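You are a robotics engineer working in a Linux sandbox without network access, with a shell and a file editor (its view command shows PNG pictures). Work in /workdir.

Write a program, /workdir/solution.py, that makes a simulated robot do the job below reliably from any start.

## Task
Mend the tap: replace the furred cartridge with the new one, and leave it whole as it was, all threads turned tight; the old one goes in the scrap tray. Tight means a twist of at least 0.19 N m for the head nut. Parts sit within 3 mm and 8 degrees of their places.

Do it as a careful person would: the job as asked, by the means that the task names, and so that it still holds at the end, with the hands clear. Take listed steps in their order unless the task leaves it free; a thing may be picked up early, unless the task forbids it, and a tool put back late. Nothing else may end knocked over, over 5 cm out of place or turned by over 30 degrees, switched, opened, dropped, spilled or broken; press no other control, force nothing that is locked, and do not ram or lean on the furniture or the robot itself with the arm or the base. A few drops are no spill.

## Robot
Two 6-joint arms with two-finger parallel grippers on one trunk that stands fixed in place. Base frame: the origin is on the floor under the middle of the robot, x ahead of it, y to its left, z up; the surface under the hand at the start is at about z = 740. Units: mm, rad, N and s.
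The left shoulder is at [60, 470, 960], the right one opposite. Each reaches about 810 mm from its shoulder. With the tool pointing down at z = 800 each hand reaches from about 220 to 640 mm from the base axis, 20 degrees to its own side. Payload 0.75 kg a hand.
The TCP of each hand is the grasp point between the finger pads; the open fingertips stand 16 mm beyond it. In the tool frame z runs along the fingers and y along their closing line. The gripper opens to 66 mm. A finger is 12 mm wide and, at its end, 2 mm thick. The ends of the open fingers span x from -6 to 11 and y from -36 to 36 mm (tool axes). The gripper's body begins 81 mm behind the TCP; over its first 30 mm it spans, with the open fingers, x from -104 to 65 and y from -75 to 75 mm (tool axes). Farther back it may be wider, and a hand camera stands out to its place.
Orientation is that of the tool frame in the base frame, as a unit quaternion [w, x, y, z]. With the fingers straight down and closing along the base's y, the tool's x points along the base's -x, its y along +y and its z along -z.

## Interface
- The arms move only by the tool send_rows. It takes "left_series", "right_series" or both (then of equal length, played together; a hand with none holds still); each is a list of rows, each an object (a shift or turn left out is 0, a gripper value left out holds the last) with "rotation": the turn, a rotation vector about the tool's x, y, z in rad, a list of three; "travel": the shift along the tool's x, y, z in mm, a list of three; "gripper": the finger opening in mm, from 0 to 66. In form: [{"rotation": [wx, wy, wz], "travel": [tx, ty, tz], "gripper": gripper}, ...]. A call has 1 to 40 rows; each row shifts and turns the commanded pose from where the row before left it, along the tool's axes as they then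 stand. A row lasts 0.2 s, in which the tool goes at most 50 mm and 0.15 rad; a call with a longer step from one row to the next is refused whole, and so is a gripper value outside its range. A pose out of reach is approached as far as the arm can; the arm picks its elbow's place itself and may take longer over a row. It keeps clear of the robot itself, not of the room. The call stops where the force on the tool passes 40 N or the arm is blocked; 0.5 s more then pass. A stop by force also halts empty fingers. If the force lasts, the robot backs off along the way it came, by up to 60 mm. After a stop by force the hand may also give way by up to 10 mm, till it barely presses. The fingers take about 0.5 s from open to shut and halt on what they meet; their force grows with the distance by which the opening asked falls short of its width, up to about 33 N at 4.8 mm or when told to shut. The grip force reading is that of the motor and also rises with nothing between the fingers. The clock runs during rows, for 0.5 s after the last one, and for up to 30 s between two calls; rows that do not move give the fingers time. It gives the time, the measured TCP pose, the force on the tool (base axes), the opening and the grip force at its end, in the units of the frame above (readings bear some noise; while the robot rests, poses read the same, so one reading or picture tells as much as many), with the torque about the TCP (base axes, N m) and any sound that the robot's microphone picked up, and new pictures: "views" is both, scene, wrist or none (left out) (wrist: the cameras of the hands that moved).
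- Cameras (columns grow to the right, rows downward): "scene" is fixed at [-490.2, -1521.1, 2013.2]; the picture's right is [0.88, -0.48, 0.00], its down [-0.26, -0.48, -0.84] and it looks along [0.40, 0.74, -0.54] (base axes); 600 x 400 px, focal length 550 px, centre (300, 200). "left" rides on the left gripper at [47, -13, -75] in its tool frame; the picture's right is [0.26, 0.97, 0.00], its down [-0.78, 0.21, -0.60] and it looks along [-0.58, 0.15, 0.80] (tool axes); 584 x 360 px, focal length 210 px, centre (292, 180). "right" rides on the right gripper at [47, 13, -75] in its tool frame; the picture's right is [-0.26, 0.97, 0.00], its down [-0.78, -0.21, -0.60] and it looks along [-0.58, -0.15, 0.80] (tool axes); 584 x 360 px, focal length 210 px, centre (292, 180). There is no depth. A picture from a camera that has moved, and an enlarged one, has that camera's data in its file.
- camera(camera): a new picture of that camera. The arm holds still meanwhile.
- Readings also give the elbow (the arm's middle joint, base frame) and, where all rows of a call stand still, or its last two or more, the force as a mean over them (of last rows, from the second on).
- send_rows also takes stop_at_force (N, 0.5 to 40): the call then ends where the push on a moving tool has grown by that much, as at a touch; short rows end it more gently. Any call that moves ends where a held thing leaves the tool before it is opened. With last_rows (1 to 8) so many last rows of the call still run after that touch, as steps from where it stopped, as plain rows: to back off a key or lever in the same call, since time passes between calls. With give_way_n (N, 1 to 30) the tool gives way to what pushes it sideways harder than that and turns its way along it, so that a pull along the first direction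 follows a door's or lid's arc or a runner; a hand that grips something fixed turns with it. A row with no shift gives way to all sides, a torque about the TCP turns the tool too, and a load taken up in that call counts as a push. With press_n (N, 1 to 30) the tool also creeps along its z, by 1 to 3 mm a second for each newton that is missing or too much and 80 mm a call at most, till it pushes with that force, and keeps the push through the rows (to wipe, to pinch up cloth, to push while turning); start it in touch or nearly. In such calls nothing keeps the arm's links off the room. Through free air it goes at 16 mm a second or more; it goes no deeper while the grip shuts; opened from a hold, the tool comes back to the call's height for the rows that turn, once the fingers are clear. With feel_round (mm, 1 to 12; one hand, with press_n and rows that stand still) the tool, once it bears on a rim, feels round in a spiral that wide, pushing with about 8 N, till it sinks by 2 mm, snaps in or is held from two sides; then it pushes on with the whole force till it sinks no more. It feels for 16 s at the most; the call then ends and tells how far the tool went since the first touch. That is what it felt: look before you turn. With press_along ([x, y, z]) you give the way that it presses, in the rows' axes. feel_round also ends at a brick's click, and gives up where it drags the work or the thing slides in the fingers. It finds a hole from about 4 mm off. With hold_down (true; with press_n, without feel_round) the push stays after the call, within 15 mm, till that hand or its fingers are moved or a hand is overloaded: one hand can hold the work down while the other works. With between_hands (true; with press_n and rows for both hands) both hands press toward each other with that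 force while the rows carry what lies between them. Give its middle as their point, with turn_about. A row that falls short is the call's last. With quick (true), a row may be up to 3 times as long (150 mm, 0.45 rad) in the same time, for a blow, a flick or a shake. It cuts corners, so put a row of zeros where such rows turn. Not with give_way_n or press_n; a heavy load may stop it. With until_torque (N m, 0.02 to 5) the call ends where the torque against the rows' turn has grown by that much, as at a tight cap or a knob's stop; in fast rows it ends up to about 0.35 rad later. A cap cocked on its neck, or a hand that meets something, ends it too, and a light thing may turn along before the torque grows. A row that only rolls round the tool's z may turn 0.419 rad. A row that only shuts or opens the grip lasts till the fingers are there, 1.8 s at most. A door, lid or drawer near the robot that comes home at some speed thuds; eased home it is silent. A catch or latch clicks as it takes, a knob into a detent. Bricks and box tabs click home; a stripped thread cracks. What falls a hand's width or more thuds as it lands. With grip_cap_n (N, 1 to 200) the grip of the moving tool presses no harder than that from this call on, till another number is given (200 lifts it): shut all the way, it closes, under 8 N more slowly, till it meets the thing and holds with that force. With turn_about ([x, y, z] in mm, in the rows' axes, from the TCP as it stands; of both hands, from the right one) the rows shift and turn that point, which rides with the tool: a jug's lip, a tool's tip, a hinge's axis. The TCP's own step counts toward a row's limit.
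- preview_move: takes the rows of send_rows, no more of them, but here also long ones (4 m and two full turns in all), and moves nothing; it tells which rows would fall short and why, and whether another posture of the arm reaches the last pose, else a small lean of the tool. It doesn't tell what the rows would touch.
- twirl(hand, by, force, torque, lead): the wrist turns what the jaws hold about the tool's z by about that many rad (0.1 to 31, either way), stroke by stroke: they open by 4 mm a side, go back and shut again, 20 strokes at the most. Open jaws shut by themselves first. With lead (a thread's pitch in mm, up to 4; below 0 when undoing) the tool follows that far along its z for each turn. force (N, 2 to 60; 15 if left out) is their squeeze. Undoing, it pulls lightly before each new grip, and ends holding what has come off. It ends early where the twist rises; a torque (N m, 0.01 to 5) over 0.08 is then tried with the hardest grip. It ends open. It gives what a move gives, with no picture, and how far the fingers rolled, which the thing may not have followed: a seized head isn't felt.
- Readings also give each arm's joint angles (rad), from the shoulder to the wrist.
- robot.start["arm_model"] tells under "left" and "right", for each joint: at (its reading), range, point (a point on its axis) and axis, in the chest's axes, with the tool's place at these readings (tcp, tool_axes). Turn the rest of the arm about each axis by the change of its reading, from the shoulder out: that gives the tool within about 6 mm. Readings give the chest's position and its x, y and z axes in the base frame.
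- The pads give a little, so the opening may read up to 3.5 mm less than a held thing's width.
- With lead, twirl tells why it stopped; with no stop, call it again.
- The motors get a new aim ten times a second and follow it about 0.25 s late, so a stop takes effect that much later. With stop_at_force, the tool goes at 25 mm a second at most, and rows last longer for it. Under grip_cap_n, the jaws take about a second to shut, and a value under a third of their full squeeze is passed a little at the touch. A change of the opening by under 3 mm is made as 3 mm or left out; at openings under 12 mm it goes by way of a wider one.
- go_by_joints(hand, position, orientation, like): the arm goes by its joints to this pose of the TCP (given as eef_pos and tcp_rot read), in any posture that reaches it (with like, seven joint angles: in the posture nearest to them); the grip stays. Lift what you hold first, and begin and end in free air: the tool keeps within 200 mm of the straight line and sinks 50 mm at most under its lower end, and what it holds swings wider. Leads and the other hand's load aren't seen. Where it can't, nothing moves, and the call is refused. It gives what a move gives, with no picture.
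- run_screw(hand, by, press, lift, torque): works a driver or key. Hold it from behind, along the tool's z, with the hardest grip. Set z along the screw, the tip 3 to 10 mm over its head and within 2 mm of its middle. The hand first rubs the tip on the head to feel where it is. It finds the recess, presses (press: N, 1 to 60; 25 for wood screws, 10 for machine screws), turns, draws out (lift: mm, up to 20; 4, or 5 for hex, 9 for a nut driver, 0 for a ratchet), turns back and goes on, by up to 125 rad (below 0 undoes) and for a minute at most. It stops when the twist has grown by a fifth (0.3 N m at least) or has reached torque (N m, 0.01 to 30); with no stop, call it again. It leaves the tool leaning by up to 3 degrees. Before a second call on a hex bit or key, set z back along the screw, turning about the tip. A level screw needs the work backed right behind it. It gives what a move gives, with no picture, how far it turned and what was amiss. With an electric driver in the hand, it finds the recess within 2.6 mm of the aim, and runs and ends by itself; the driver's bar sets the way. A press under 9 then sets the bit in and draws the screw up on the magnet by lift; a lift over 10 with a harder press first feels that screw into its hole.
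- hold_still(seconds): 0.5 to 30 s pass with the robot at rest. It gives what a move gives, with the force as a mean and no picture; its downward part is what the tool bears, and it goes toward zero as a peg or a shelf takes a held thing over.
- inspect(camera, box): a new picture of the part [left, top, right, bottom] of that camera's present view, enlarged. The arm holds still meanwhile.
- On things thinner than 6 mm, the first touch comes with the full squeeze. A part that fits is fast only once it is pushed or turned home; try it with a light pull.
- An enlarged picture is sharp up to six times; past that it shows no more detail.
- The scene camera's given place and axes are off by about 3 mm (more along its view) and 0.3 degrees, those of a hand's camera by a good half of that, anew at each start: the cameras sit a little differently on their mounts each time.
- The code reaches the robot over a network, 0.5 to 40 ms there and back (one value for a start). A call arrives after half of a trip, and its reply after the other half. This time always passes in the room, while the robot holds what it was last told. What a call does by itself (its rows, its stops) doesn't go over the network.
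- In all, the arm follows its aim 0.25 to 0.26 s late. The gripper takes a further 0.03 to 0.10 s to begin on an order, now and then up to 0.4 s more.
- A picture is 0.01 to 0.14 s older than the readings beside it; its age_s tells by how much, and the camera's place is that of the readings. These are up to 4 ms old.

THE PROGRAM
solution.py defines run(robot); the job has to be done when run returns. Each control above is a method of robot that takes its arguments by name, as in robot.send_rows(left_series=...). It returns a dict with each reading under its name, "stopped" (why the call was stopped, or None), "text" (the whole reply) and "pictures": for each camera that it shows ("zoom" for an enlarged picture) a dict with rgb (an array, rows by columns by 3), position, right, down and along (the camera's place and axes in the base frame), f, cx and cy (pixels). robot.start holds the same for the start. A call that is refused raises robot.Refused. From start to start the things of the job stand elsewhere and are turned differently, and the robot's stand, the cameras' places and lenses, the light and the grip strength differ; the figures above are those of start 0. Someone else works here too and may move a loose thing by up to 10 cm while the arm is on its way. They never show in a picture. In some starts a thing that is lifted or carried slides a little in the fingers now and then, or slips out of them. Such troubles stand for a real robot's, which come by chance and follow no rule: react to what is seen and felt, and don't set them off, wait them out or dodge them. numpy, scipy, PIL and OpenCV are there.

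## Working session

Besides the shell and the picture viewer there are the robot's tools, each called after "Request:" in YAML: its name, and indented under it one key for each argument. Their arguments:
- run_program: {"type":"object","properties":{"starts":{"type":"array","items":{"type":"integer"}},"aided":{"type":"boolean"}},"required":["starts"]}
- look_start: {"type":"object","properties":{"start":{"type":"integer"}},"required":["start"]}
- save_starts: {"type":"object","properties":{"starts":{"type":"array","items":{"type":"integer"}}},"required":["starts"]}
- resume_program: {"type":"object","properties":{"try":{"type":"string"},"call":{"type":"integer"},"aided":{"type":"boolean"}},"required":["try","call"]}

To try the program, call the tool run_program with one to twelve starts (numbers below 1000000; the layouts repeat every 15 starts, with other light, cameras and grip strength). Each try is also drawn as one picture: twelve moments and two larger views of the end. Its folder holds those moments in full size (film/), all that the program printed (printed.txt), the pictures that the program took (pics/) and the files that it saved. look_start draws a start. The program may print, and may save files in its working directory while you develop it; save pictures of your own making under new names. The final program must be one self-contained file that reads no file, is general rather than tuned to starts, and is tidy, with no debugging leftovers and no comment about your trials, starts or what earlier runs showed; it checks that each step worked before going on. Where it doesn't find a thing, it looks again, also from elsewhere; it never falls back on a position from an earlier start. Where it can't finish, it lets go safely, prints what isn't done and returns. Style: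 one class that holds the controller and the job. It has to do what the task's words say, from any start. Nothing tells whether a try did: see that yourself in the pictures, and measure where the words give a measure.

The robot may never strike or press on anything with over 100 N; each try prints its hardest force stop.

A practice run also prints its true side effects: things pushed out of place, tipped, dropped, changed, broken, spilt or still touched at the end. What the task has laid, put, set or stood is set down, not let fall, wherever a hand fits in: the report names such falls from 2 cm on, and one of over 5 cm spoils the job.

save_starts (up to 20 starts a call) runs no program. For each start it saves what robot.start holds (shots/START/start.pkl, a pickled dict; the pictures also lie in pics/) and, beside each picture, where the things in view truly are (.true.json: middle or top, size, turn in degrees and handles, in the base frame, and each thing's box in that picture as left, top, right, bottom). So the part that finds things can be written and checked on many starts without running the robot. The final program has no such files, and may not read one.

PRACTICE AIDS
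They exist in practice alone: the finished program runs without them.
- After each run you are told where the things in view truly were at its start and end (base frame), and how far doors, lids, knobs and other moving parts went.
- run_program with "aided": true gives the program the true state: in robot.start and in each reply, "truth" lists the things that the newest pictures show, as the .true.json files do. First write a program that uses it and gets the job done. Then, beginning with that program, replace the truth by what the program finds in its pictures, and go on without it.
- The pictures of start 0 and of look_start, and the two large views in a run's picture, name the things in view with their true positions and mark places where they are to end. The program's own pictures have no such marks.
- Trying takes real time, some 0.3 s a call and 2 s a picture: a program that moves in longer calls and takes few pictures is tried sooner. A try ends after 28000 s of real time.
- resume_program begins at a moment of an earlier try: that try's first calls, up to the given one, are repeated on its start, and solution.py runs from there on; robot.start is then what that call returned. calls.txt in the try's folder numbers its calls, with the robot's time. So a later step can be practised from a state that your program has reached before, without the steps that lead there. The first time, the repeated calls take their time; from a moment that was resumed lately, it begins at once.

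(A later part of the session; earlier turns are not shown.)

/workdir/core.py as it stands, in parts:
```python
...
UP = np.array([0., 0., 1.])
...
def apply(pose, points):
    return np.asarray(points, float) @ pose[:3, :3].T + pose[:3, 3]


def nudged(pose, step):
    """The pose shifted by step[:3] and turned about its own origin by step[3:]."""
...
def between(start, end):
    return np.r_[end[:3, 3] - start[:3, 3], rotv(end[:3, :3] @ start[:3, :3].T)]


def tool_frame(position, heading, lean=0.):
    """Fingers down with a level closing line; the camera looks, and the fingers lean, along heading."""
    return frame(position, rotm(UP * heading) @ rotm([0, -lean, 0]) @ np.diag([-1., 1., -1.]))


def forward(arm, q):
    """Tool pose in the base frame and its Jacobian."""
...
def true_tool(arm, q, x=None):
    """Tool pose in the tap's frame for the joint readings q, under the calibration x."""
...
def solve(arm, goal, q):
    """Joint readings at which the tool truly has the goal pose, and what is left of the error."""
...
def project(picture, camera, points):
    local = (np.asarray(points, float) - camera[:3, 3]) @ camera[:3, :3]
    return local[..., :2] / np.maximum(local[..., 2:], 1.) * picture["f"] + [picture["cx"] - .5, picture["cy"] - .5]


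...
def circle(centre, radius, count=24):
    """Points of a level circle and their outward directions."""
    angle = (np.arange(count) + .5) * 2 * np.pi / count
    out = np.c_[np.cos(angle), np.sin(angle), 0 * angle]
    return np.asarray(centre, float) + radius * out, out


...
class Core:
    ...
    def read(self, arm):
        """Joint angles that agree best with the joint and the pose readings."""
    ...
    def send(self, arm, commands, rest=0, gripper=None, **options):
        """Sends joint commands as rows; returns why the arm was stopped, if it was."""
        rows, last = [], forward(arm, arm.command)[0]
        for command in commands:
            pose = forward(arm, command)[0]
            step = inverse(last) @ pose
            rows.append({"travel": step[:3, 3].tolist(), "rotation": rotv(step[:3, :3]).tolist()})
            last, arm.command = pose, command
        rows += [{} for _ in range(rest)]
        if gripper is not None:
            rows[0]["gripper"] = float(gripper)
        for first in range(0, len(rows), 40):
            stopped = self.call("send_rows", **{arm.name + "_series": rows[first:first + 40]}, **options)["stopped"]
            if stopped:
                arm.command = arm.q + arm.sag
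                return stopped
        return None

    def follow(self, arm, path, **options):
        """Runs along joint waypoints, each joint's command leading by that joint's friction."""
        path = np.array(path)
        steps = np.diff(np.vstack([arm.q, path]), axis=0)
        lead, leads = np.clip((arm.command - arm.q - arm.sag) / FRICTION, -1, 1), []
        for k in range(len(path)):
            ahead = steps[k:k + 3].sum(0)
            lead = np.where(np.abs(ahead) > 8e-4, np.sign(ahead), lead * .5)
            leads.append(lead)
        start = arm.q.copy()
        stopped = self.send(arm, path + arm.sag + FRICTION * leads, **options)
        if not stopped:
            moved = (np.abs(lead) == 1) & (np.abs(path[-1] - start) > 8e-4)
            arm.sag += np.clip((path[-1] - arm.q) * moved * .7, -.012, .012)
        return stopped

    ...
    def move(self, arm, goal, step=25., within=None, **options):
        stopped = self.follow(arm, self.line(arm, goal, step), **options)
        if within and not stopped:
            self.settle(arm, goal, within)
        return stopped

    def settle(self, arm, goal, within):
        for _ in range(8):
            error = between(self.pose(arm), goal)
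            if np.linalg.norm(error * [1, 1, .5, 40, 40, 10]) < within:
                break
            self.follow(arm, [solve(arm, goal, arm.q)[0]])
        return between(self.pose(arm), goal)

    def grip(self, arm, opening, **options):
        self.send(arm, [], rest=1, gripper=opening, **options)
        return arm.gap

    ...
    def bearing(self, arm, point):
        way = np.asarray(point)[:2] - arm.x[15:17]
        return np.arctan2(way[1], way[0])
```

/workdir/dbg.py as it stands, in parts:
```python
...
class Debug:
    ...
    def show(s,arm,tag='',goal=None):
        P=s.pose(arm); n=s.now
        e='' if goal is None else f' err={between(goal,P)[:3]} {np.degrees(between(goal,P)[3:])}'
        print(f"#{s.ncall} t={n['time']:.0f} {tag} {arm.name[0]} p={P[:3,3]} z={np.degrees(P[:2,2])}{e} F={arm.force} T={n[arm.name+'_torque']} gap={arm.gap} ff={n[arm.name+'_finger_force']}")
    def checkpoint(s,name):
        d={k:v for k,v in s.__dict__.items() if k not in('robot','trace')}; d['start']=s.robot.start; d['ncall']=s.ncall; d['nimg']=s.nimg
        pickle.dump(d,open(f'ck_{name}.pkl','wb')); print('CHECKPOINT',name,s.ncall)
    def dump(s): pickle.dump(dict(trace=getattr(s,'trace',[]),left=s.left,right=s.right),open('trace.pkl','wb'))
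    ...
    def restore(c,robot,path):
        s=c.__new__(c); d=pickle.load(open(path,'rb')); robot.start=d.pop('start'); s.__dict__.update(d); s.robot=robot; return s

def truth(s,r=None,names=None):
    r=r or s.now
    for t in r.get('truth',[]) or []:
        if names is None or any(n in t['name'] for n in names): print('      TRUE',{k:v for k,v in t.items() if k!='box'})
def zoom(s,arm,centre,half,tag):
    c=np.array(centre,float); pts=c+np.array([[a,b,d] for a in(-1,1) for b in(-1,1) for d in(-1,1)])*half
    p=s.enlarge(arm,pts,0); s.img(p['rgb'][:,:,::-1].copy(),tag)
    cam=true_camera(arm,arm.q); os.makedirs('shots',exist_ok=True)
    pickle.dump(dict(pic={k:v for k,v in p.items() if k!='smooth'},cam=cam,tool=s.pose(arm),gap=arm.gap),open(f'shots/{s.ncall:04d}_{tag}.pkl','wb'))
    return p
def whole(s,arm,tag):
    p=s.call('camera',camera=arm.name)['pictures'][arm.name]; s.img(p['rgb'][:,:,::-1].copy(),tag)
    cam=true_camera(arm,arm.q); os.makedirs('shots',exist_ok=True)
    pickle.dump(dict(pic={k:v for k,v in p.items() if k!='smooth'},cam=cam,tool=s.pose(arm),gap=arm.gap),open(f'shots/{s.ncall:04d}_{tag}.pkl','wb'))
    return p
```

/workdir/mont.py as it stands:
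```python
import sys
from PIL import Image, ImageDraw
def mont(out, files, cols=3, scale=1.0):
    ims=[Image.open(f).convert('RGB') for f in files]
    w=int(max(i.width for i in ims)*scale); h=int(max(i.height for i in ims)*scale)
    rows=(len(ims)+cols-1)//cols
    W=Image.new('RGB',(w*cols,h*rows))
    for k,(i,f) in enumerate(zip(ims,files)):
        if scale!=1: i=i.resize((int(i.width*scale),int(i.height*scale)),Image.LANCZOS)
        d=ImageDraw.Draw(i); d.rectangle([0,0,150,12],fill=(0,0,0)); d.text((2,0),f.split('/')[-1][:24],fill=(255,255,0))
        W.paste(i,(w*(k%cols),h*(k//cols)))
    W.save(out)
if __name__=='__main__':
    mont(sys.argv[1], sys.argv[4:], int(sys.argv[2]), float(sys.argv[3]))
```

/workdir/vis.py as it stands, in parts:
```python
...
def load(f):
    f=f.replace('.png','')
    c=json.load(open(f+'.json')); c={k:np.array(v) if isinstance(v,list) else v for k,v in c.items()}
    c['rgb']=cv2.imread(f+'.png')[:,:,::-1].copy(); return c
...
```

```bash
cd /workdir && cat > an6.py <<'EOF'
import pickle,glob,numpy as np
from core import *
np.set_printoptions(precision=1,suppress=True,linewidth=200)
T=[]
for f,hi in (('008',60),('009',96),('010',176),('011',224)):
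    d=pickle.load(open(f'runs/{f}_start4/trace.pkl','rb')); T+=[t for t in d['trace'] if t['n']<=hi]
arm=d['right']; last=None; dirn=np.zeros(6)
for t in T:
    if t['control']!='send_rows' or 'right_series' not in t['kw']: continue
    q,c=t['qr'],t['cr']
    if last is not None:
        dq=q-last
    else: dq=np.ones(6)
    last=q
    e=between(forward(arm,q)[0],forward(arm,c)[0])
    if np.abs(dq).max()>.05: print(t['n'],'q',np.round(q,2).tolist(),'dir',''.join('+' if a>.003 else '-' if a<-.003 else '.' for a in dq),'lag',(c-q)*1e3,'cart',e[:3],e[3:]*1e3,t['r']['right_finger_gap'])
EOF
python3 an6.py
```

```text
2 q [0.93, 0.45, 1.14, -0.0, 1.56, 0.5] dir ++++++ lag [-1.1 -0.6 -0.9  3.2 -6.5 -5.7] cart [0.8 1.2 0.5] [ 8.3 -2.2  4.5] 65.9
4 q [0.88, 0.51, 1.07, 0.01, 1.61, -0.61] dir -+-++- lag [-4.8  4.5 -7.3  4.9  0.1 -6. ] cart [ 2.1  0.3 -0.1] [5.4 2.2 1.2] 65.9
6 q [0.89, 0.52, 1.05, 0.01, 1.61, 1.29] dir ++-.++ lag [ 1.3 -7.2  7.8  3.6 -5.8  5.8] cart [-1.5  0.4  1.2] [ 6.1 -0.6 -4.6] 65.9
8 q [0.88, 0.09, 1.81, 0.02, 0.94, -0.01] dir --++-- lag [ -8.1 -12.5   6.5  12.4  -4.7 -13.1] cart [ 0.5 -1.7  3.5] [13.4 -1.   0.3] 65.9
10 q [0.89, 0.53, 1.08, 0.01, 1.59, -0.01] dir ++--++ lag [-0.7  2.2 -4.9  6.2 -3.  -4.3] cart [0.4 1.9 0.3] [8.5 1.3 3.3] 65.9
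12 q [0.63, -0.38, 2.01, 0.02, 1.54, 0.15] dir --++-+ lag [-2.6  0.1  1.7  0.   6.3 -0. ] cart [-0.9 -1.4 -0.5] [-4.8  6.6 -2.5] 65.9
26 q [0.89, 0.8, 0.64, 0.01, 1.76, 0.02] dir ++--+- lag [ 5.  -5.3  8.6  2.5 -7.  -2.7] cart [-2.5  2.   0.3] [ 4.6 -0.3  8. ] 65.9
35 q [0.89, 0.77, 0.89, 0.01, 1.53, 0.02] dir .-+.-. lag [  1.4  -9.   30.9   3.2 -16.3   1.1] cart [-3.2 -1.8 -4.2] [-2.5  6.  -0.3] 65.9
57 q [0.89, 0.84, 0.43, 0.01, 1.91, 0.02] dir .+-+++ lag [  0.7 -15.8  29.3   5.4 -18.6   1.7] cart [-1.3  0.7  0.2] [7.2 0.9 0.3] 36.3
61 q [0.65, 0.62, 1.0, 0.94, 1.54, -0.28] dir --++-- lag [ -3.5 -20.9  25.2  12.9  -8.3 -10.9] cart [-1.9 -1.9  5.4] [15.7 -0.  -4.5] 36.3
64 q [0.89, 0.58, 0.91, 0.02, 1.7, 0.01] dir +---++ lag [ 5.8 -3.5 13.9 -2.9 -6.2  4.6] cart [-2.7  0.4 -2.3] [-5.3  0.3  0.9] 36.3
65 q [0.8, 0.19, 1.73, 0.01, 1.26, 0.01] dir --+--. lag [  0.1 -19.1  14.9   0.2  -6.9   2.8] cart [-2.  -2.   3.2] [ 8.  -7.7 -2.8] 36.3
66 q [0.81, 0.5, 1.91, 0.01, 0.79, 0.02] dir +++.-+ lag [ 4.9  5.7 10.2  5.4 -3.5  0.8] cart [-5.2 -1.6 -4.2] [-6.7 11.1  0.1] 36.3
78 q [0.81, 0.35, 1.87, 0.0, 0.96, 0.02] dir +---+. lag [  0.6 -12.5 -11.7   6.4   7.1  -1.6] cart [2.1 4.1 7.7] [16.1 -8.  -1.5] 60.3
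80 q [0.81, 0.17, 1.65, 0.01, 1.37, 0.02] dir ---++. lag [  0.6 -20.1  -3.    3.3  -1.2  -2.3] cart [-0.1  1.1  8.7] [ 19.9 -14.4   2. ] 60.3
81 q [0.9, 0.79, 0.69, 0.01, 1.72, 0.01] dir ++-.+- lag [  5.4  -7.8  14.    4.2 -14.1  -1.5] cart [-2.7  2.6  0.1] [ 8.8 -1.6  7.2] 60.3
86 q [0.89, 0.78, 0.98, 0.01, 1.42, 0.02] dir .++--. lag [-1.2 -1.4 19.   5.6 -7.5  1.2] cart [-2.5 -2.3 -4.8] [-4.5 10.6 -3.5] 60.3
105 q [0.89, 0.8, 0.94, 0.01, 1.45, 1.99] dir ++-.++ lag [  3.9  -6.8  11.6   2.3 -12.    4.5] cart [-2.   1.6  0.3] [ 6.9 -2.8 -1.1] 60.3
124 q [0.89, 0.8, 0.94, -0.0, 1.45, -2.01] dir -..--- lag [  9.3  -7.8  15.3  11.7 -14.3  -9.6] cart [-5.9  4.4 -0.3] [12.8  5.  16.8] 41.3
129 q [0.9, 0.8, 0.93, 0.01, 1.46, 1.98] dir ..-.++ lag [  2.7  -9.8  14.6   4.7 -13.6  10.3] cart [-1.9  1.4  1.1] [ 9.5 -2.2 -8.5] 56.3
131 q [0.89, 0.8, 0.93, 0.0, 1.46, -1.99] dir -..-.- lag [  7.2  -8.5  14.8   8.5 -15.3  -7.8] cart [-4.3  3.5  0.2] [12.5  1.1 13.5] 41.9
136 q [0.9, 0.8, 0.93, 0.01, 1.46, 2.0] dir +.+.-+ lag [  2.8 -11.6  11.8   2.8  -9.   -1.1] cart [-1.8  1.2  2.9] [ 8.7 -3.3  3.4] 55.9
138 q [0.89, 0.8, 0.93, 0.0, 1.46, -1.99] dir -..-.- lag [  6.1  -9.6  12.3   8.9 -15.  -10.4] cart [-3.5  3.7  1.5] [15.4 -0.5 14.9] 43.3
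143 q [0.9, 0.8, 0.92, 0.01, 1.47, 1.98] dir ..-+++ lag [  2.5 -12.2  15.6   1.5 -15.4   4.9] cart [-1.2  1.2  2. ] [10.2 -6.5 -2.8] 56.1
145 q [0.89, 0.79, 0.93, 0.0, 1.47, -1.99] dir --+-.- lag [  7.4  -8.8  12.3   8.1 -15.4  -3.2] cart [-3.9  4.1  1.1] [14.3 -1.1  9.3] 41.4
150 q [0.9, 0.8, 0.92, 0.01, 1.47, 1.99] dir +.++-+ lag [  2.7 -17.   14.1   1.1 -13.2  11.7] cart [-1.   1.4  5.1] [12.9 -9.5 -9.3] 56.4
152 q [0.89, 0.8, 0.92, 0.0, 1.47, -1.99] dir --.--- lag [  6.4 -13.6  12.3   8.4  -9.8  -3.4] cart [-4.   3.2  3.8] [14.  -0.4  8.5] 41.7
157 q [0.89, 0.8, 0.92, 0.01, 1.47, 1.99] dir +...-+ lag [  3.3 -14.3  10.6   3.9  -7.7   9.3] cart [-2.   1.6  4.7] [11.  -4.4 -6.6] 55.7
159 q [0.89, 0.79, 0.92, 0.01, 1.47, -1.99] dir -....- lag [  7.4 -11.2   9.1   5.5  -8.7  -7.7] cart [-3.8  3.5  3.4] [12.  -2.3 14.2] 43.3
173 q [0.89, 0.79, 0.64, 0.01, 1.76, 0.01] dir ---.++ lag [  4.2 -27.4  19.6   2.7 -16.8  14.1] cart [-2.3  1.7  9.1] [ 20.3 -13.7  -9.6] 43.3
178 q [0.67, 0.04, 1.93, 0.01, 1.2, 0.02] dir --+.-+ lag [ -2.1 -17.9  11.5   3.3   0.4   2.7] cart [-2.6 -2.2  3. ] [ 6.1 -2.9 -6.1] 43.3
179 q [0.67, 0.4, 2.1, 0.01, 0.69, 0.02] dir +++.-+ lag [ 0.1  4.8 13.7  2.2 -7.5  3.3] cart [-4.4 -3.2 -4. ] [-6.1  9.3 -5. ] 43.3
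195 q [0.67, 0.25, 2.07, 0.02, 0.87, 0.02] dir ---++. lag [  0.1 -13.2  -2.9  -4.8  -5.3  11.6] cart [3.5 1.8 5.1] [  9.9 -19.1  -8.4] 62.2
198 q [0.67, 0.01, 1.87, 0.01, 1.31, 0.02] dir .---++ lag [  4.9  -1.6 -19.2  -1.7   7.4   6.1] cart [2.3 3.5 6. ] [  6.9 -11.7  -0.7] 62.2
199 q [0.9, 0.78, 0.8, 0.01, 1.63, 0.02] dir ++--+. lag [  2.8  10.  -19.8   4.5   3.9  -1.5] cart [-0.1  3.8  0.4] [ 7.5 -0.1  4.4] 62.2
206 q [0.89, 0.79, 0.91, 0.01, 1.49, 0.02] dir .++.-. lag [ -0.2  -6.3  30.3   1.3 -21.5   5.1] cart [-1.7 -2.  -5.5] [-1.4  2.3 -5.8] 46.2
214 q [0.89, 0.78, 0.74, 0.01, 1.69, 0.02] dir .--.+. lag [ -1.3 -10.5   1.3   4.9  -9.    4.9] cart [0.8 1.4 5.2] [17.  -7.8 -6. ] 29.5
217 q [0.63, 0.49, 1.22, 0.01, 1.47, 0.01] dir --++-- lag [  1.3 -30.6  16.5  -0.4  -5.7   4.4] cart [-2.6 -1.2  9.9] [ 11.1 -16.3  -3.2] 29.5
218 q [0.64, 0.54, 1.34, 0.01, 1.3, 0.02] dir +++--+ lag [ 5.1  8.1 18.3  1.4 -7.1  4.8] cart [-5.2 -0.5 -9. ] [-10.8  16.1  -0.2] 29.5
221 q [0.64, 0.57, 1.35, 0.02, 1.19, 0.01] dir -+++-- lag [-4.4 27.9 48.7  0.1 16.5  1.8] cart [-15.8 -14.3 -27. ] [-55.   75.1  -5.9] 29.5
```

```bash
cd /workdir && python3 - <<'EOF'
s=open('core.py').read()
s=s.replace("""                arm.command = arm.q + arm.sag
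                return stopped""","""                arm.command = arm.q.copy()
                return stopped""")
s=s.replace("""    def follow(self, arm, path, **options):""","""    def follow(self, arm, path, learn=.5, **options):""")
s=s.replace("* moved * .7, -.012, .012)","* moved * learn, -.008, .008)")
s=s.replace("""    def settle(self, arm, goal, within):
        for _ in range(8):
            error = between(self.pose(arm), goal)
            if np.linalg.norm(error * [1, 1, .5, 40, 40, 10]) < within:
                break
            self.follow(arm, [solve(arm, goal, arm.q)[0]])
        return between(self.pose(arm), goal)
""","""    def settle(self, arm, goal, within, upright=.5):
        weight = np.array([1, 1, upright, 40, 40, 10])
        for _ in range(20):
            pose, jacobian = true_tool(arm, arm.q)
            error, jacobian = between(pose, goal) * weight, jacobian * weight[:, None]
            if np.linalg.norm(error) < within:
                return True
            chosen = []
            while len(chosen) < 6:
                fits = {j: np.linalg.lstsq(jacobian[:, chosen + [j]], error, rcond=None)[0] for j in range(6) if j not in chosen}
                left = {j: np.linalg.norm(error - jacobian[:, chosen + [j]] @ step) for j, step in fits.items()}
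                chosen.append(min(left, key=left.get))
                if left[chosen[-1]] < .6 * within:
                    break
            target = arm.q.copy()
            target[chosen] += fits[chosen[-1]]
            self.follow(arm, [target])
        return False

    def lower(self, arm, goal, push=5., step=3.):
        \"\"\"Goes straight down to the goal in short steps till something bears the hand up; returns the height left.\"\"\"
        height, free, sags = self.pose(arm)[2, 3] - goal[2, 3], [], [arm.sag.copy()]
        while height > 0:
            height = max(height - step, 0)
            self.follow(arm, [solve(arm, nudged(goal, UP * height), arm.q)[0]], learn=.3)
            self.show(arm, "lower", goal)
            sags.append(arm.sag.copy())
            if len(free) >= 2 and arm.force[2] > np.median(free[-5:]) + push:
                arm.sag = sags[max(len(sags) - 3, 0)]
                break
            free.append(arm.force[2])
        return self.pose(arm)[2, 3] - goal[2, 3]

    def relax(self, arm):
        self.send(arm, [arm.q + arm.sag])
""")
open('core.py','w').write(s)
EOF
cat > solution.py <<'EOF'
import sys,os; sys.path.insert(0,'/workdir')
from dbg import *
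class J(Debug,Core): pass
def run(robot):
    s=J.restore(robot,'/workdir/runs/011_start4/ck_atring.pkl')
    try:
        L,R=s.left,s.right
        b=s.bearing(R,[0,0]); e6=np.eye(6)[5]
        def sh(t,a=R,g=None): s.show(a,t,g)
        g=tool_frame([0,0,150.5],b); s.settle(R,g,.7,1); sh('at',R,g)
        s.grip(R,0); sh('grip'); zoom(s,L,[0,0,140],[25,25,40],'obsz')
        g=tool_frame([0,0,215],b); s.move(R,g,10); sh('up')
        zoom(s,R,apply(s.pose(R),[0,0,10]),[18,18,18],'ringheld'); whole(s,L,'obs'); truth(s,names=['ring','furred'])
        P=[50,-135]; bp=s.bearing(R,P)
        s.move(R,tool_frame([*P,215],bp))
        g=tool_frame([*P,124],bp); s.move(R,g,15,within=.7); sh('over',R,g); whole(s,R,'w'); truth(s,names=['ring'])
        s.checkpoint('ringover')
        print(s.lower(R,tool_frame([*P,60],bp),step=4)); s.relax(R)
        s.grip(R,44); s.move(R,tool_frame([*P,130],bp),10); whole(s,R,'w'); truth(s,names=['ring','new'])
        s.move(R,tool_frame([*P,240],bp))
        # left takes the old one
        bl=s.bearing(L,[0,0]); u=np.array([np.cos(bl),np.sin(bl),0])
        s.move(L,tool_frame(-u*60+UP*220,bl,.5)); s.grip(L,30)
        s.move(L,tool_frame([0,0,205],bl,.5),within=1.5); g=tool_frame([0,0,160],bl,.5); s.move(L,g,10,within=.8); sh('atold',L,g); whole(s,L,'atold')
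        s.grip(L,0); sh('grip',L,g); s.move(L,tool_frame([0,0,215],bl,.5),8); whole(s,L,'old'); truth(s,names=['furred'])
        T=[18,202]; bt=s.bearing(L,T)
        s.move(L,tool_frame([*T,215],bt-.9,.5)); print(L.q); g=tool_frame([*T,92],bt-.9,.5); s.move(L,g,15,within=1.5); print(L.q); whole(s,L,'old'); truth(s,names=['furred'])
        print(s.lower(L,tool_frame([*T,70],bt-.9,.5))); s.relax(L); s.grip(L,30); s.move(L,tool_frame([*T,180],bt-.9,.5),10); whole(s,L,'tray'); truth(s,names=['furred'])
        s.move(L,tool_frame(-u*170+UP*200,bl,.4)); s.grip(L,66); s.move(L,tool_frame(-u*170+UP*130,bl,.6),rest=1)
        # new one
        s.move(R,tool_frame([*P,130],bp)); s.grip(R,30); g=tool_frame([*P,82],bp); s.move(R,g,10,within=.7); sh('atnew',R,g); whole(s,R,'atnew')
        s.grip(R,0); sh('grip',R,g); s.move(R,tool_frame([*P,120],bp),8); s.spare_in_holder=False
        s.move(R,tool_frame([*P,225],bp)); s.move(R,tool_frame([0,0,225],b)); 
        g=tool_frame([0,0,212],b); s.move(R,g,10,within=.7); sh('over',R,g); whole(s,R,'newheld'); truth(s,names=['ring','new']); zoom(s,L,[0,0,145],[25,25,40],'obsz')
        s.checkpoint('newover')
        print(s.lower(R,tool_frame([0,0,156],b))); zoom(s,L,[0,0,145],[25,25,40],'obsz'); whole(s,R,'w'); truth(s,names=['ring','new'])
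        s.checkpoint('newin')
    finally: s.dump()
EOF
```

```text
(no output)
```

Request:
resume_program:
  try: "011_start4"
  call: 207
  aided: true

```text
start 4: the program ran to its end; ended at 394 s after 122 calls; force stops 1, the hardest at 40 N; side effects: tp new is still touched; picture: runs/012_start4/film.png
truly, at the start (base frame, mm): new cartridge middle [446.0, -175.0, 789.0], turned -90.0 degrees; head nut middle [396.0, -40.0, 871.0], turned -90.0 degrees; push cap middle [396.0, -40.0, 904.0], turned -90.0 degrees; scrap top [414.0, 162.0, 744.0], turned -109.0 degrees; leaflet middle [619.0, -127.0, 873.0], turned -88.0 degrees; blue connector middle [398.0, -424.0, 748.0], turned -90.0 degrees; scrap tray middle [414.0, 162.0, 755.0], turned -109.0 degrees; blue tube middle [270.0, -460.0, 743.0]; blue connector middle [398.0, -496.0, 748.0], turned -90.0 degrees
truly, at the end (base frame, mm): new cartridge middle [397.0, -39.0, 872.0], turned -91.0 degrees; thrust ring middle [491.0, 16.0, 744.0], turned 34.0 degrees; return spring middle [330.0, -246.0, 786.0], turned 56.0 degrees; head nut middle [329.0, -246.0, 761.0], turned 56.0 degrees; push cap middle [327.0, -180.0, 758.0], turned -96.0 degrees; furred cartridge middle [468.0, -112.0, 757.0], turned 118.0 degrees; scrap top [414.0, 162.0, 744.0], turned -109.0 degrees; scrap tray middle [414.0, 162.0, 755.0], turned -109.0 degrees; leaflet middle [619.0, -127.0, 873.0], turned -88.0 degrees; blue connector middle [398.0, -424.0, 748.0], turned -90.0 degrees
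01] err=[-0.17 -0.15 26.12] [-0.01 -0.07 -0.11] F=[8.3 9.4 0.8] T=[-0.1, -0.04, 0.08] gap=7.8 ff=33.3
   TEXT 319 ['stops so far: 1, the hardest at 40 N']
#319 t=388 lower r p=[ -0.27   0.08 184.74] z=[-0.27 -0.05] err=[-0.27  0.08 28.74] [-0.05  0.27 -0.16] F=[-11.  -13.2  -3. ] T=[-0.01, -0.04, -0.04] gap=7.8 ff=32.8
   TEXT 320 ['stops so far: 1, the hardest at 40 N']
#320 t=388 lower r p=[ -0.03  -0.44 177.48] z=[0.04 0.05] err=[-0.03 -0.44 21.48] [ 0.05 -0.04  0.14] F=[10.2 13.7 -0.3] T=[-0.05, 0.13, -0.07] gap=7.8 ff=32.8
   TEXT 321 ['stops so far: 1, the hardest at 40 N']
#321 t=389 lower r p=[  0.47   0.78 177.84] z=[0.34 0.35] err=[ 0.47  0.78 21.84] [ 0.35 -0.34 -0.1 ] F=[-7.7 -9.1 -0.9] T=[-0.06, 0.18, 0.07] gap=7.8 ff=32.5
   TEXT 322 ['stops so far: 1, the hardest at 40 N']
#322 t=390 lower r p=[  0.25   0.06 172.84] z=[0.08 0.3 ] err=[ 0.25  0.06 16.84] [ 0.3  -0.08  0.07] F=[3.7 3.1 2.8] T=[-0.1, -0.09, -0.06] gap=7.8 ff=33.0
   TEXT 323 ['stops so far: 1, the hardest at 40 N']
#323 t=391 lower r p=[  0.08  -0.09 171.4 ] z=[0.08 0.3 ] err=[ 0.08 -0.09 15.4 ] [ 0.3  -0.08  0.08] F=[ 0.9 -0.6  1.5] T=[-0.02, 0.1, 0.04] gap=7.8 ff=33.1
   TEXT 324 ['stops so far: 1, the hardest at 40 N']
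#324 t=392 lower r p=[ -0.36   0.44 166.23] z=[ 0.24 -0.2 ] err=[-0.36  0.44 10.23] [-0.2  -0.24  0.18] F=[1.8 1.5 2.4] T=[0.05, 0.05, 0.08] gap=7.8 ff=33.1
   TEXT 325 ['stops so far: 1, the hardest at 40 N']
#325 t=392 lower r p=[  0.02   0.31 163.68] z=[0.02 0.06] err=[0.02 0.31 7.68] [ 0.06 -0.02 -0.15] F=[5.8 9.2 5.9] T=[-0.08, -0.1, 0.03] gap=7.8 ff=33.2
   TEXT 326 ['stops so far: 1, the hardest at 40 N']
#326 t=393 lower r p=[ -0.02   0.2  163.75] z=[0.01 0.27] err=[-0.02  0.2   7.75] [ 0.27 -0.01 -0.19] F=[-1.  -0.3  7. ] T=[0.06, -0.06, -0.05] gap=7.8 ff=32.9
   TEXT 327 ['stops so far: 1, the hardest at 40 N']
#327 t=394 lower r p=[  0.22   0.48 163.75] z=[0.26 0.2 ] err=[0.22 0.48 7.75] [ 0.2  -0.26  0.03] F=[-1.5 -1.3 10. ] T=[-0.03, 0.1, -0.08] gap=7.8 ff=33.1
7.750496215215378
      TRUE {'name': 'new cartridge', 'centre': [397.0, -39.0, 872.0], 'size': [31.0, 31.0, 91.0], 'yaw': -91.0, 'tilt': 1, 'foot_top_z': [826.0, 917.0]}
      TRUE {'name': 'thrust ring', 'centre': [491.0, 16.0, 744.0], 'size': [31.0, 29.0, 9.0], 'yaw': 34.0, 'tilt': 180, 'foot_top_z': [740.0, 749.0]}
      TRUE {'name': 'return spring', 'centre': [330.0, -246.0, 786.0], 'size': [19.0, 18.0, 22.0], 'yaw': 56.0, 'tilt': 0, 'foot_top_z': [775.0, 797.0]}
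CHECKPOINT newin 329
```

```bash
cd /workdir/runs/012_start4 && cat printed.txt | sed -e 's/ T=.*gap/ gap/' -e "s/'size': [^]]*\], //" -e 's/ p=[^]]*\] z=[^]]*\]//' | cut -c1-150 | head -62; cd dbg; python3 /workdir/mont.py /tmp/m.png 4 .8 $(ls *.jpg | grep -v sight)
```

```text
#211 t=288 at r err=[ 0.55 -0.09 -0.16] [ 0.35 -0.26 -0.18] F=[ 8.2  9.4 -0.2] gap=46.2 ff=0.1
#212 t=289 grip r F=[ 9.1 11.5  0.5] gap=29.5 ff=32.9
#214 t=291 up r F=[-11.6 -13.7  -4.4] gap=29.5 ff=33.1
      TRUE {'name': 'thrust ring', 'centre': [398.0, -39.0, 943.0], 'yaw': -93.0, 'tilt': 0, 'foot_top_z': [938.0, 947.0]}
      TRUE {'name': 'return spring', 'centre': [330.0, -246.0, 786.0], 'yaw': 56.0, 'tilt': 0, 'foot_top_z': [775.0, 797.0]}
      TRUE {'name': 'furred cartridge', 'centre': [398.0, -38.0, 938.0], 'yaw': -95.0, 'tilt': 0, 'foot_top_z': [892.0, 983.0]}
   STOP 225 send_rows stopped in row 1 (right hand): the force on the tool passed its limit at 40 N (the readings are from after the stop); the comman
   TEXT 225 ['heard: thud', 'stops so far: 1, the hardest at 40 N']
   TEXT 226 ['stops so far: 1, the hardest at 40 N']
   TEXT 227 ['stops so far: 1, the hardest at 40 N']
   TEXT 228 ['stops so far: 1, the hardest at 40 N']
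   TEXT 229 ['stops so far: 1, the hardest at 40 N']
   TEXT 230 ['stops so far: 1, the hardest at 40 N']
   TEXT 231 ['stops so far: 1, the hardest at 40 N']
   TEXT 232 ['stops so far: 1, the hardest at 40 N']
   TEXT 233 ['stops so far: 1, the hardest at 40 N']
   TEXT 234 ['stops so far: 1, the hardest at 40 N']
   TEXT 235 ['stops so far: 1, the hardest at 40 N']
   TEXT 236 ['stops so far: 1, the hardest at 40 N']
   TEXT 237 ['stops so far: 1, the hardest at 40 N']
   TEXT 238 ['stops so far: 1, the hardest at 40 N']
#238 t=311 over r err=[-1.5   0.02 -0.92] [ 0.15  0.17 -0.73] F=[-8.6 -6.5  0.9] gap=0.0 ff=22.5
      TRUE {'name': 'thrust ring', 'centre': [491.0, 16.0, 744.0], 'yaw': 34.0, 'tilt': 180, 'foot_top_z': [740.0, 749.0]}
      TRUE {'name': 'return spring', 'centre': [330.0, -246.0, 786.0], 'yaw': 56.0, 'tilt': 0, 'foot_top_z': [775.0, 797.0]}
CHECKPOINT ringover 239
   TEXT 240 ['stops so far: 1, the hardest at 40 N']
#240 t=311 lower r err=[ 0.54  0.68 59.39] [-0.05  0.08 -0.  ] F=[-8.6 -4.5  0.1] gap=0.0 ff=22.8
   TEXT 241 ['stops so far: 1, the hardest at 40 N']
#241 t=312 lower r err=[-0.71 -1.19 53.67] [-0.3   0.11  0.08] F=[1.6 2.4 3. ] gap=0.0 ff=22.4
   TEXT 242 ['stops so far: 1, the hardest at 40 N']
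#242 t=313 lower r err=[-1.47 -1.58 52.22] [-0.38  0.21 -0.13] F=[-2.7 -3.8  6.1] gap=0.0 ff=22.8
   TEXT 243 ['stops so far: 1, the hardest at 40 N']
#243 t=314 lower r err=[ 0.94  1.68 52.72] [ 0.56 -0.46 -0.22] F=[-2.3 -1.7 13.5] gap=0.0 ff=23.0
52.720135746186244
   TEXT 244 ['stops so far: 1, the hardest at 40 N']
   TEXT 245 ['stops so far: 1, the hardest at 40 N']
   TEXT 246 ['stops so far: 1, the hardest at 40 N']
      TRUE {'name': 'new cartridge', 'centre': [446.0, -175.0, 789.0], 'yaw': -101.0, 'tilt': 0, 'foot_top_z': [744.0, 835.0]}
      TRUE {'name': 'thrust ring', 'centre': [491.0, 16.0, 744.0], 'yaw': 34.0, 'tilt': 180, 'foot_top_z': [740.0, 749.0]}
      TRUE {'name': 'return spring', 'centre': [330.0, -246.0, 786.0], 'yaw': 56.0, 'tilt': 0, 'foot_top_z': [775.0, 797.0]}
   TEXT 248 ['stops so far: 1, the hardest at 40 N']
   TEXT 249 ['stops so far: 1, the hardest at 40 N']
   TEXT 250 ['stops so far: 1, the hardest at 40 N']
   TEXT 251 ['stops so far: 1, the hardest at 40 N']
   TEXT 252 ['stops so far: 1, the hardest at 40 N']
   TEXT 253 ['stops so far: 1, the hardest at 40 N']
   TEXT 254 ['stops so far: 1, the hardest at 40 N']
   TEXT 255 ['stops so far: 1, the hardest at 40 N']
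#255 t=327 atold l err=[-0.21 -0.52 -0.14] [-0.    0.01 -0.33] F=[-1.8  2.2 -4.4] gap=30.0 ff=0.0
   TEXT 257 ['stops so far: 1, the hardest at 40 N']
#257 t=328 grip l err=[ 0.45 -1.27  1.86] [-0.12 -0.11 -0.34] F=[ 0.3  0.3 -4.1] gap=0.0 ff=25.6
   TEXT 258 ['stops so far: 1, the hardest at 40 N']
      TRUE {'name': 'furred cartridge', 'centre': [468.0, -112.0, 757.0], 'yaw': 118.0, 'tilt': 84, 'foot_top_z': [733.0, 780.0]}
   TEXT 260 ['stops so far: 1, the hardest at 40 N']
[ 0.53  0.24  1.69  0.54  1.01 -1.35]
   TEXT 261 ['stops so far: 1, the hardest at 40 N']
   TEXT 262 ['stops so far: 1, the hardest at 40 N']
[ 0.53  0.46  1.82  0.7   0.73 -1.6 ]
      TRUE {'name': 'furred cartridge', 'centre': [468.0, -112.0, 757.0], 'yaw': 118.0, 'tilt': 84, 'foot_top_z': [733.0, 780.0]}
   TEXT 264 ['stops so far: 1, the hardest at 40 N']
#264 t=338 lower l err=[-0.79 -0.37 20.86] [-0.36 -0.21 -0.13] F=[ 1.  -1.5  2.6] gap=0.0 ff=26.0
   TEXT 265 ['stops so far: 1, the hardest at 40 N']
```

View /tmp/m.png

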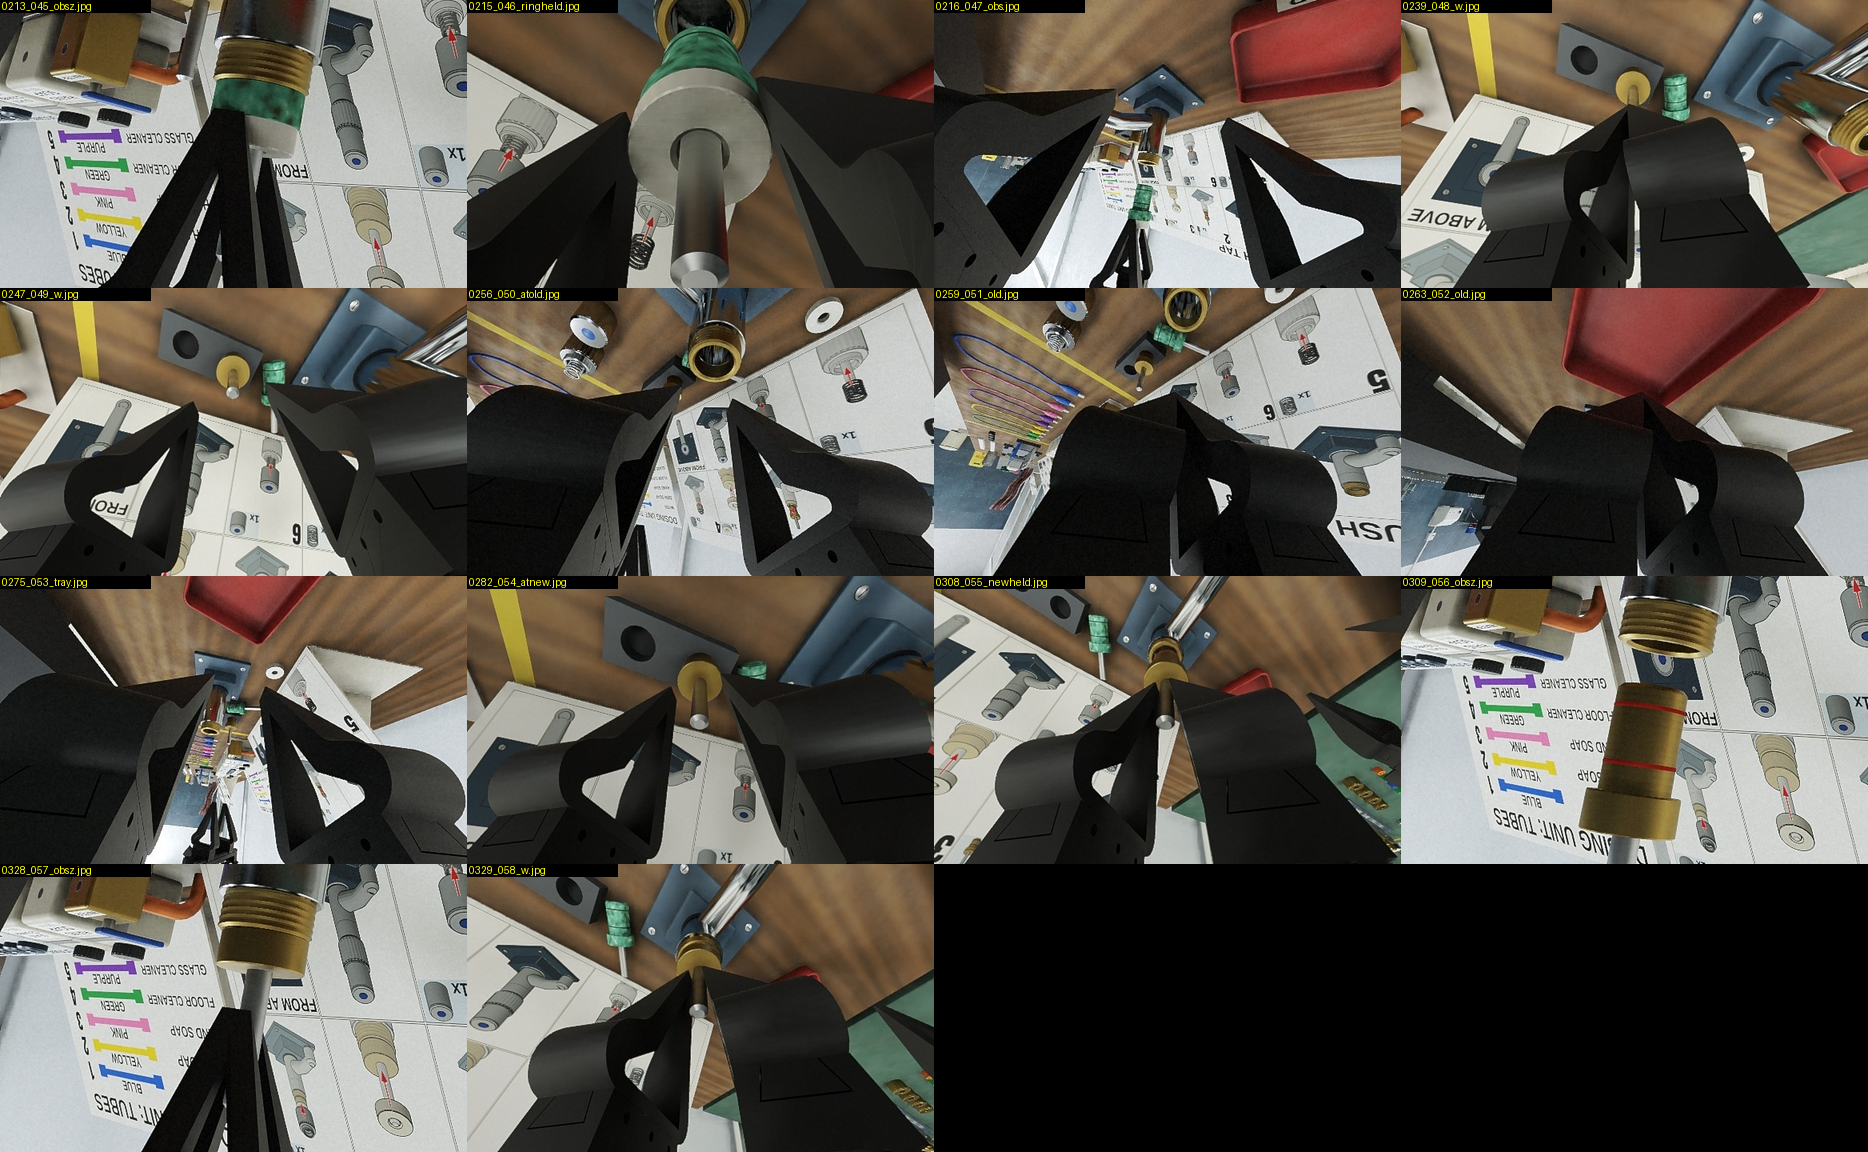

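```bash
cd /workdir && cat > an7.py <<'EOF'
import pickle,numpy as np,cv2,sys
from core import *
def draw(f,items,out):
    d=pickle.load(open(f,'rb')); im=d['pic']['rgb'][:,:,::-1].copy(); im=cv2.resize(im,None,fx=1.5,fy=1.5,interpolation=cv2.INTER_CUBIC)
    for P,col in items:
        for a in project(d['pic'],d['cam'],P): cv2.circle(im,tuple(np.round(((a+.5)*1.5-.5)*16).astype(int)),14,col,-1,cv2.LINE_AA,4)
    cv2.imwrite(out,im)
if __name__=='__main__':
  T=pickle.load(open('runs/012_start4/trace.pkl','rb')); R=T['right']
  for n in (213,328):
    t=[t for t in T['trace'] if t['n']==n][0]; tool=true_tool(R,t['qr'],t['xr'])[0]; gap=t['r'].get('right_finger_gap',29.5 if n==213 else 7.8)
    print(tool[:3,3])
    tips=[apply(tool,[[x,s*(gap/2+.7+w),z] for x in np.linspace(-6,6,7) for s in(1,-1) for w in (0,2)]) for z in (16,)]
    draw(f'runs/012_start4/shots/{n:04d}_obsz.pkl',[(circle((0,0,131.5),15.45,40)[0],(0,0,255)),(circle((0,0,140.5),15.45,40)[0],(255,0,0)),(circle((0,0,122),15.45,40)[0],(255,0,255)),(tips[0],(0,255,0))],f'/tmp/t{n}.png')
EOF
python3 an7.py; python3 mont.py /tmp/m.png 2 1 /tmp/t213.png /tmp/t328.png
```

```text
[ -0.74954711  -0.6722578  148.84701698]
[  0.21514685   0.48280449 163.75049622]
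```

View /tmp/m.png

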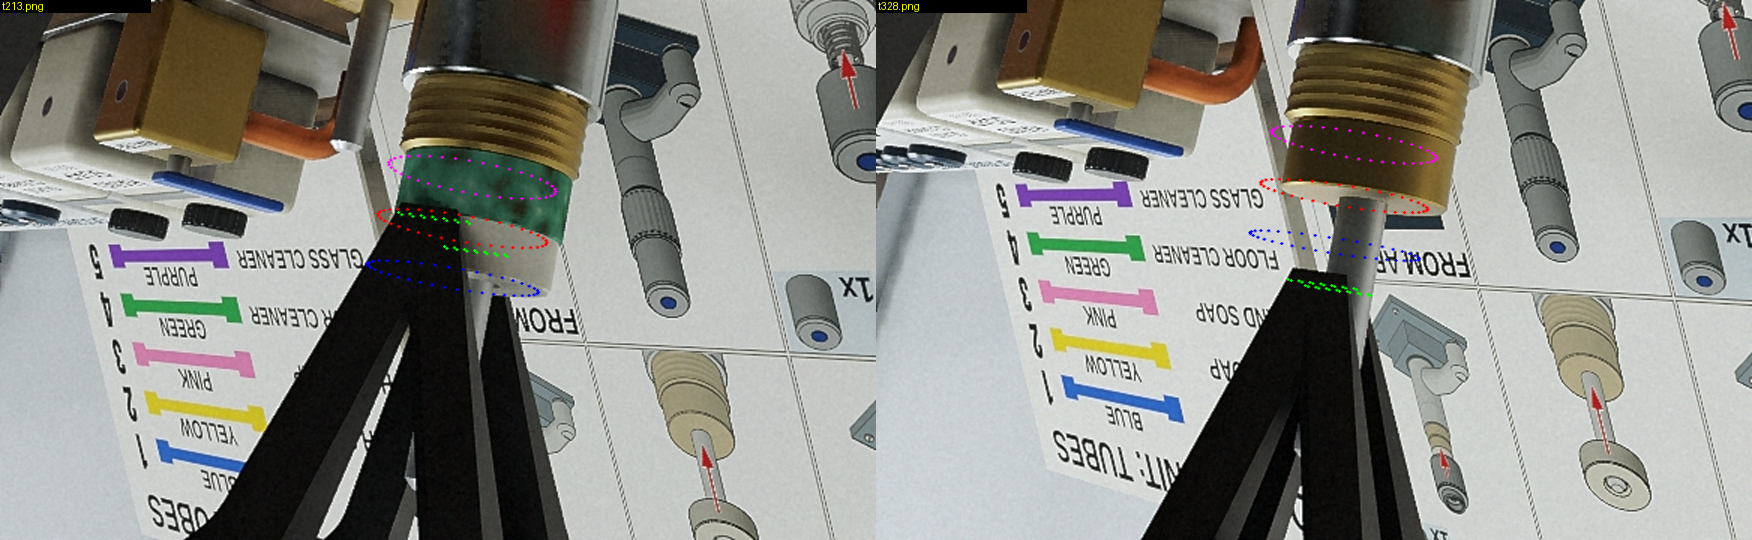

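```bash
cd /workdir && cat > an8.py <<'EOF'
import pickle,numpy as np,cv2,sys
from core import *
np.set_printoptions(precision=2,suppress=True,linewidth=200)
T=pickle.load(open('runs/012_start4/trace.pkl','rb'))
for nm in ('left','right'): a=T[nm]; print(nm,a.mount[:3,3],a.x[21:27]*[1,1,1,1e3,1e3,1e3],a.x[:6]*1e3,np.sqrt(np.diag(a.cov))[:6]*1e3, np.sqrt(np.diag(a.cov))[21:24])
ims=[]
for f in ('runs/008_start4/shots/0040_at.pkl','runs/008_start4/shots/0024_obs.pkl'):
    d=pickle.load(open(f,'rb')); K=4; im=cv2.resize(d['pic']['rgb'][:,:,::-1],None,fx=K,fy=K,interpolation=cv2.INTER_CUBIC)
    im=np.clip((im/255.)**.55*255,0,255).astype(np.uint8)
    for z,col in ((16,(0,255,0)),(18,(0,0,255)),(0,(255,0,0))):
        P=apply(d['tool'],[[x,s*33,z] for x in (-6,-3,0,3,6,9,11) for s in(1,-1)])
        for a in project(d['pic'],d['cam'],P): cv2.circle(im,tuple(np.round(((a+.5)*K-.5)*16).astype(int)),30,col,-1,cv2.LINE_AA,4)
    ims.append(im[90*K:220*K,190*K:410*K])
cv2.imwrite('/tmp/m.png',np.hstack(ims))
EOF
python3 an8.py
```

```text
left [ 47.37 -12.26 -74.83] [-2.02 -2.08  0.06 -2.18 -0.27  0.46] [  2.34  -1.31  -1.95 -15.    12.73  26.27] [16.71  9.03  9.33  2.86  6.36  5.88] [0.46 0.37 1.33]
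right [ 46.63  11.74 -75.31] [ 0.1   1.72  0.01 -0.22 -2.31 -0.35] [  0.97  -2.59   1.54 -11.35 -46.43 -19.1 ] [16.7   7.69  9.39  2.82  6.82  5.59] [0.45 0.41 1.27]
```

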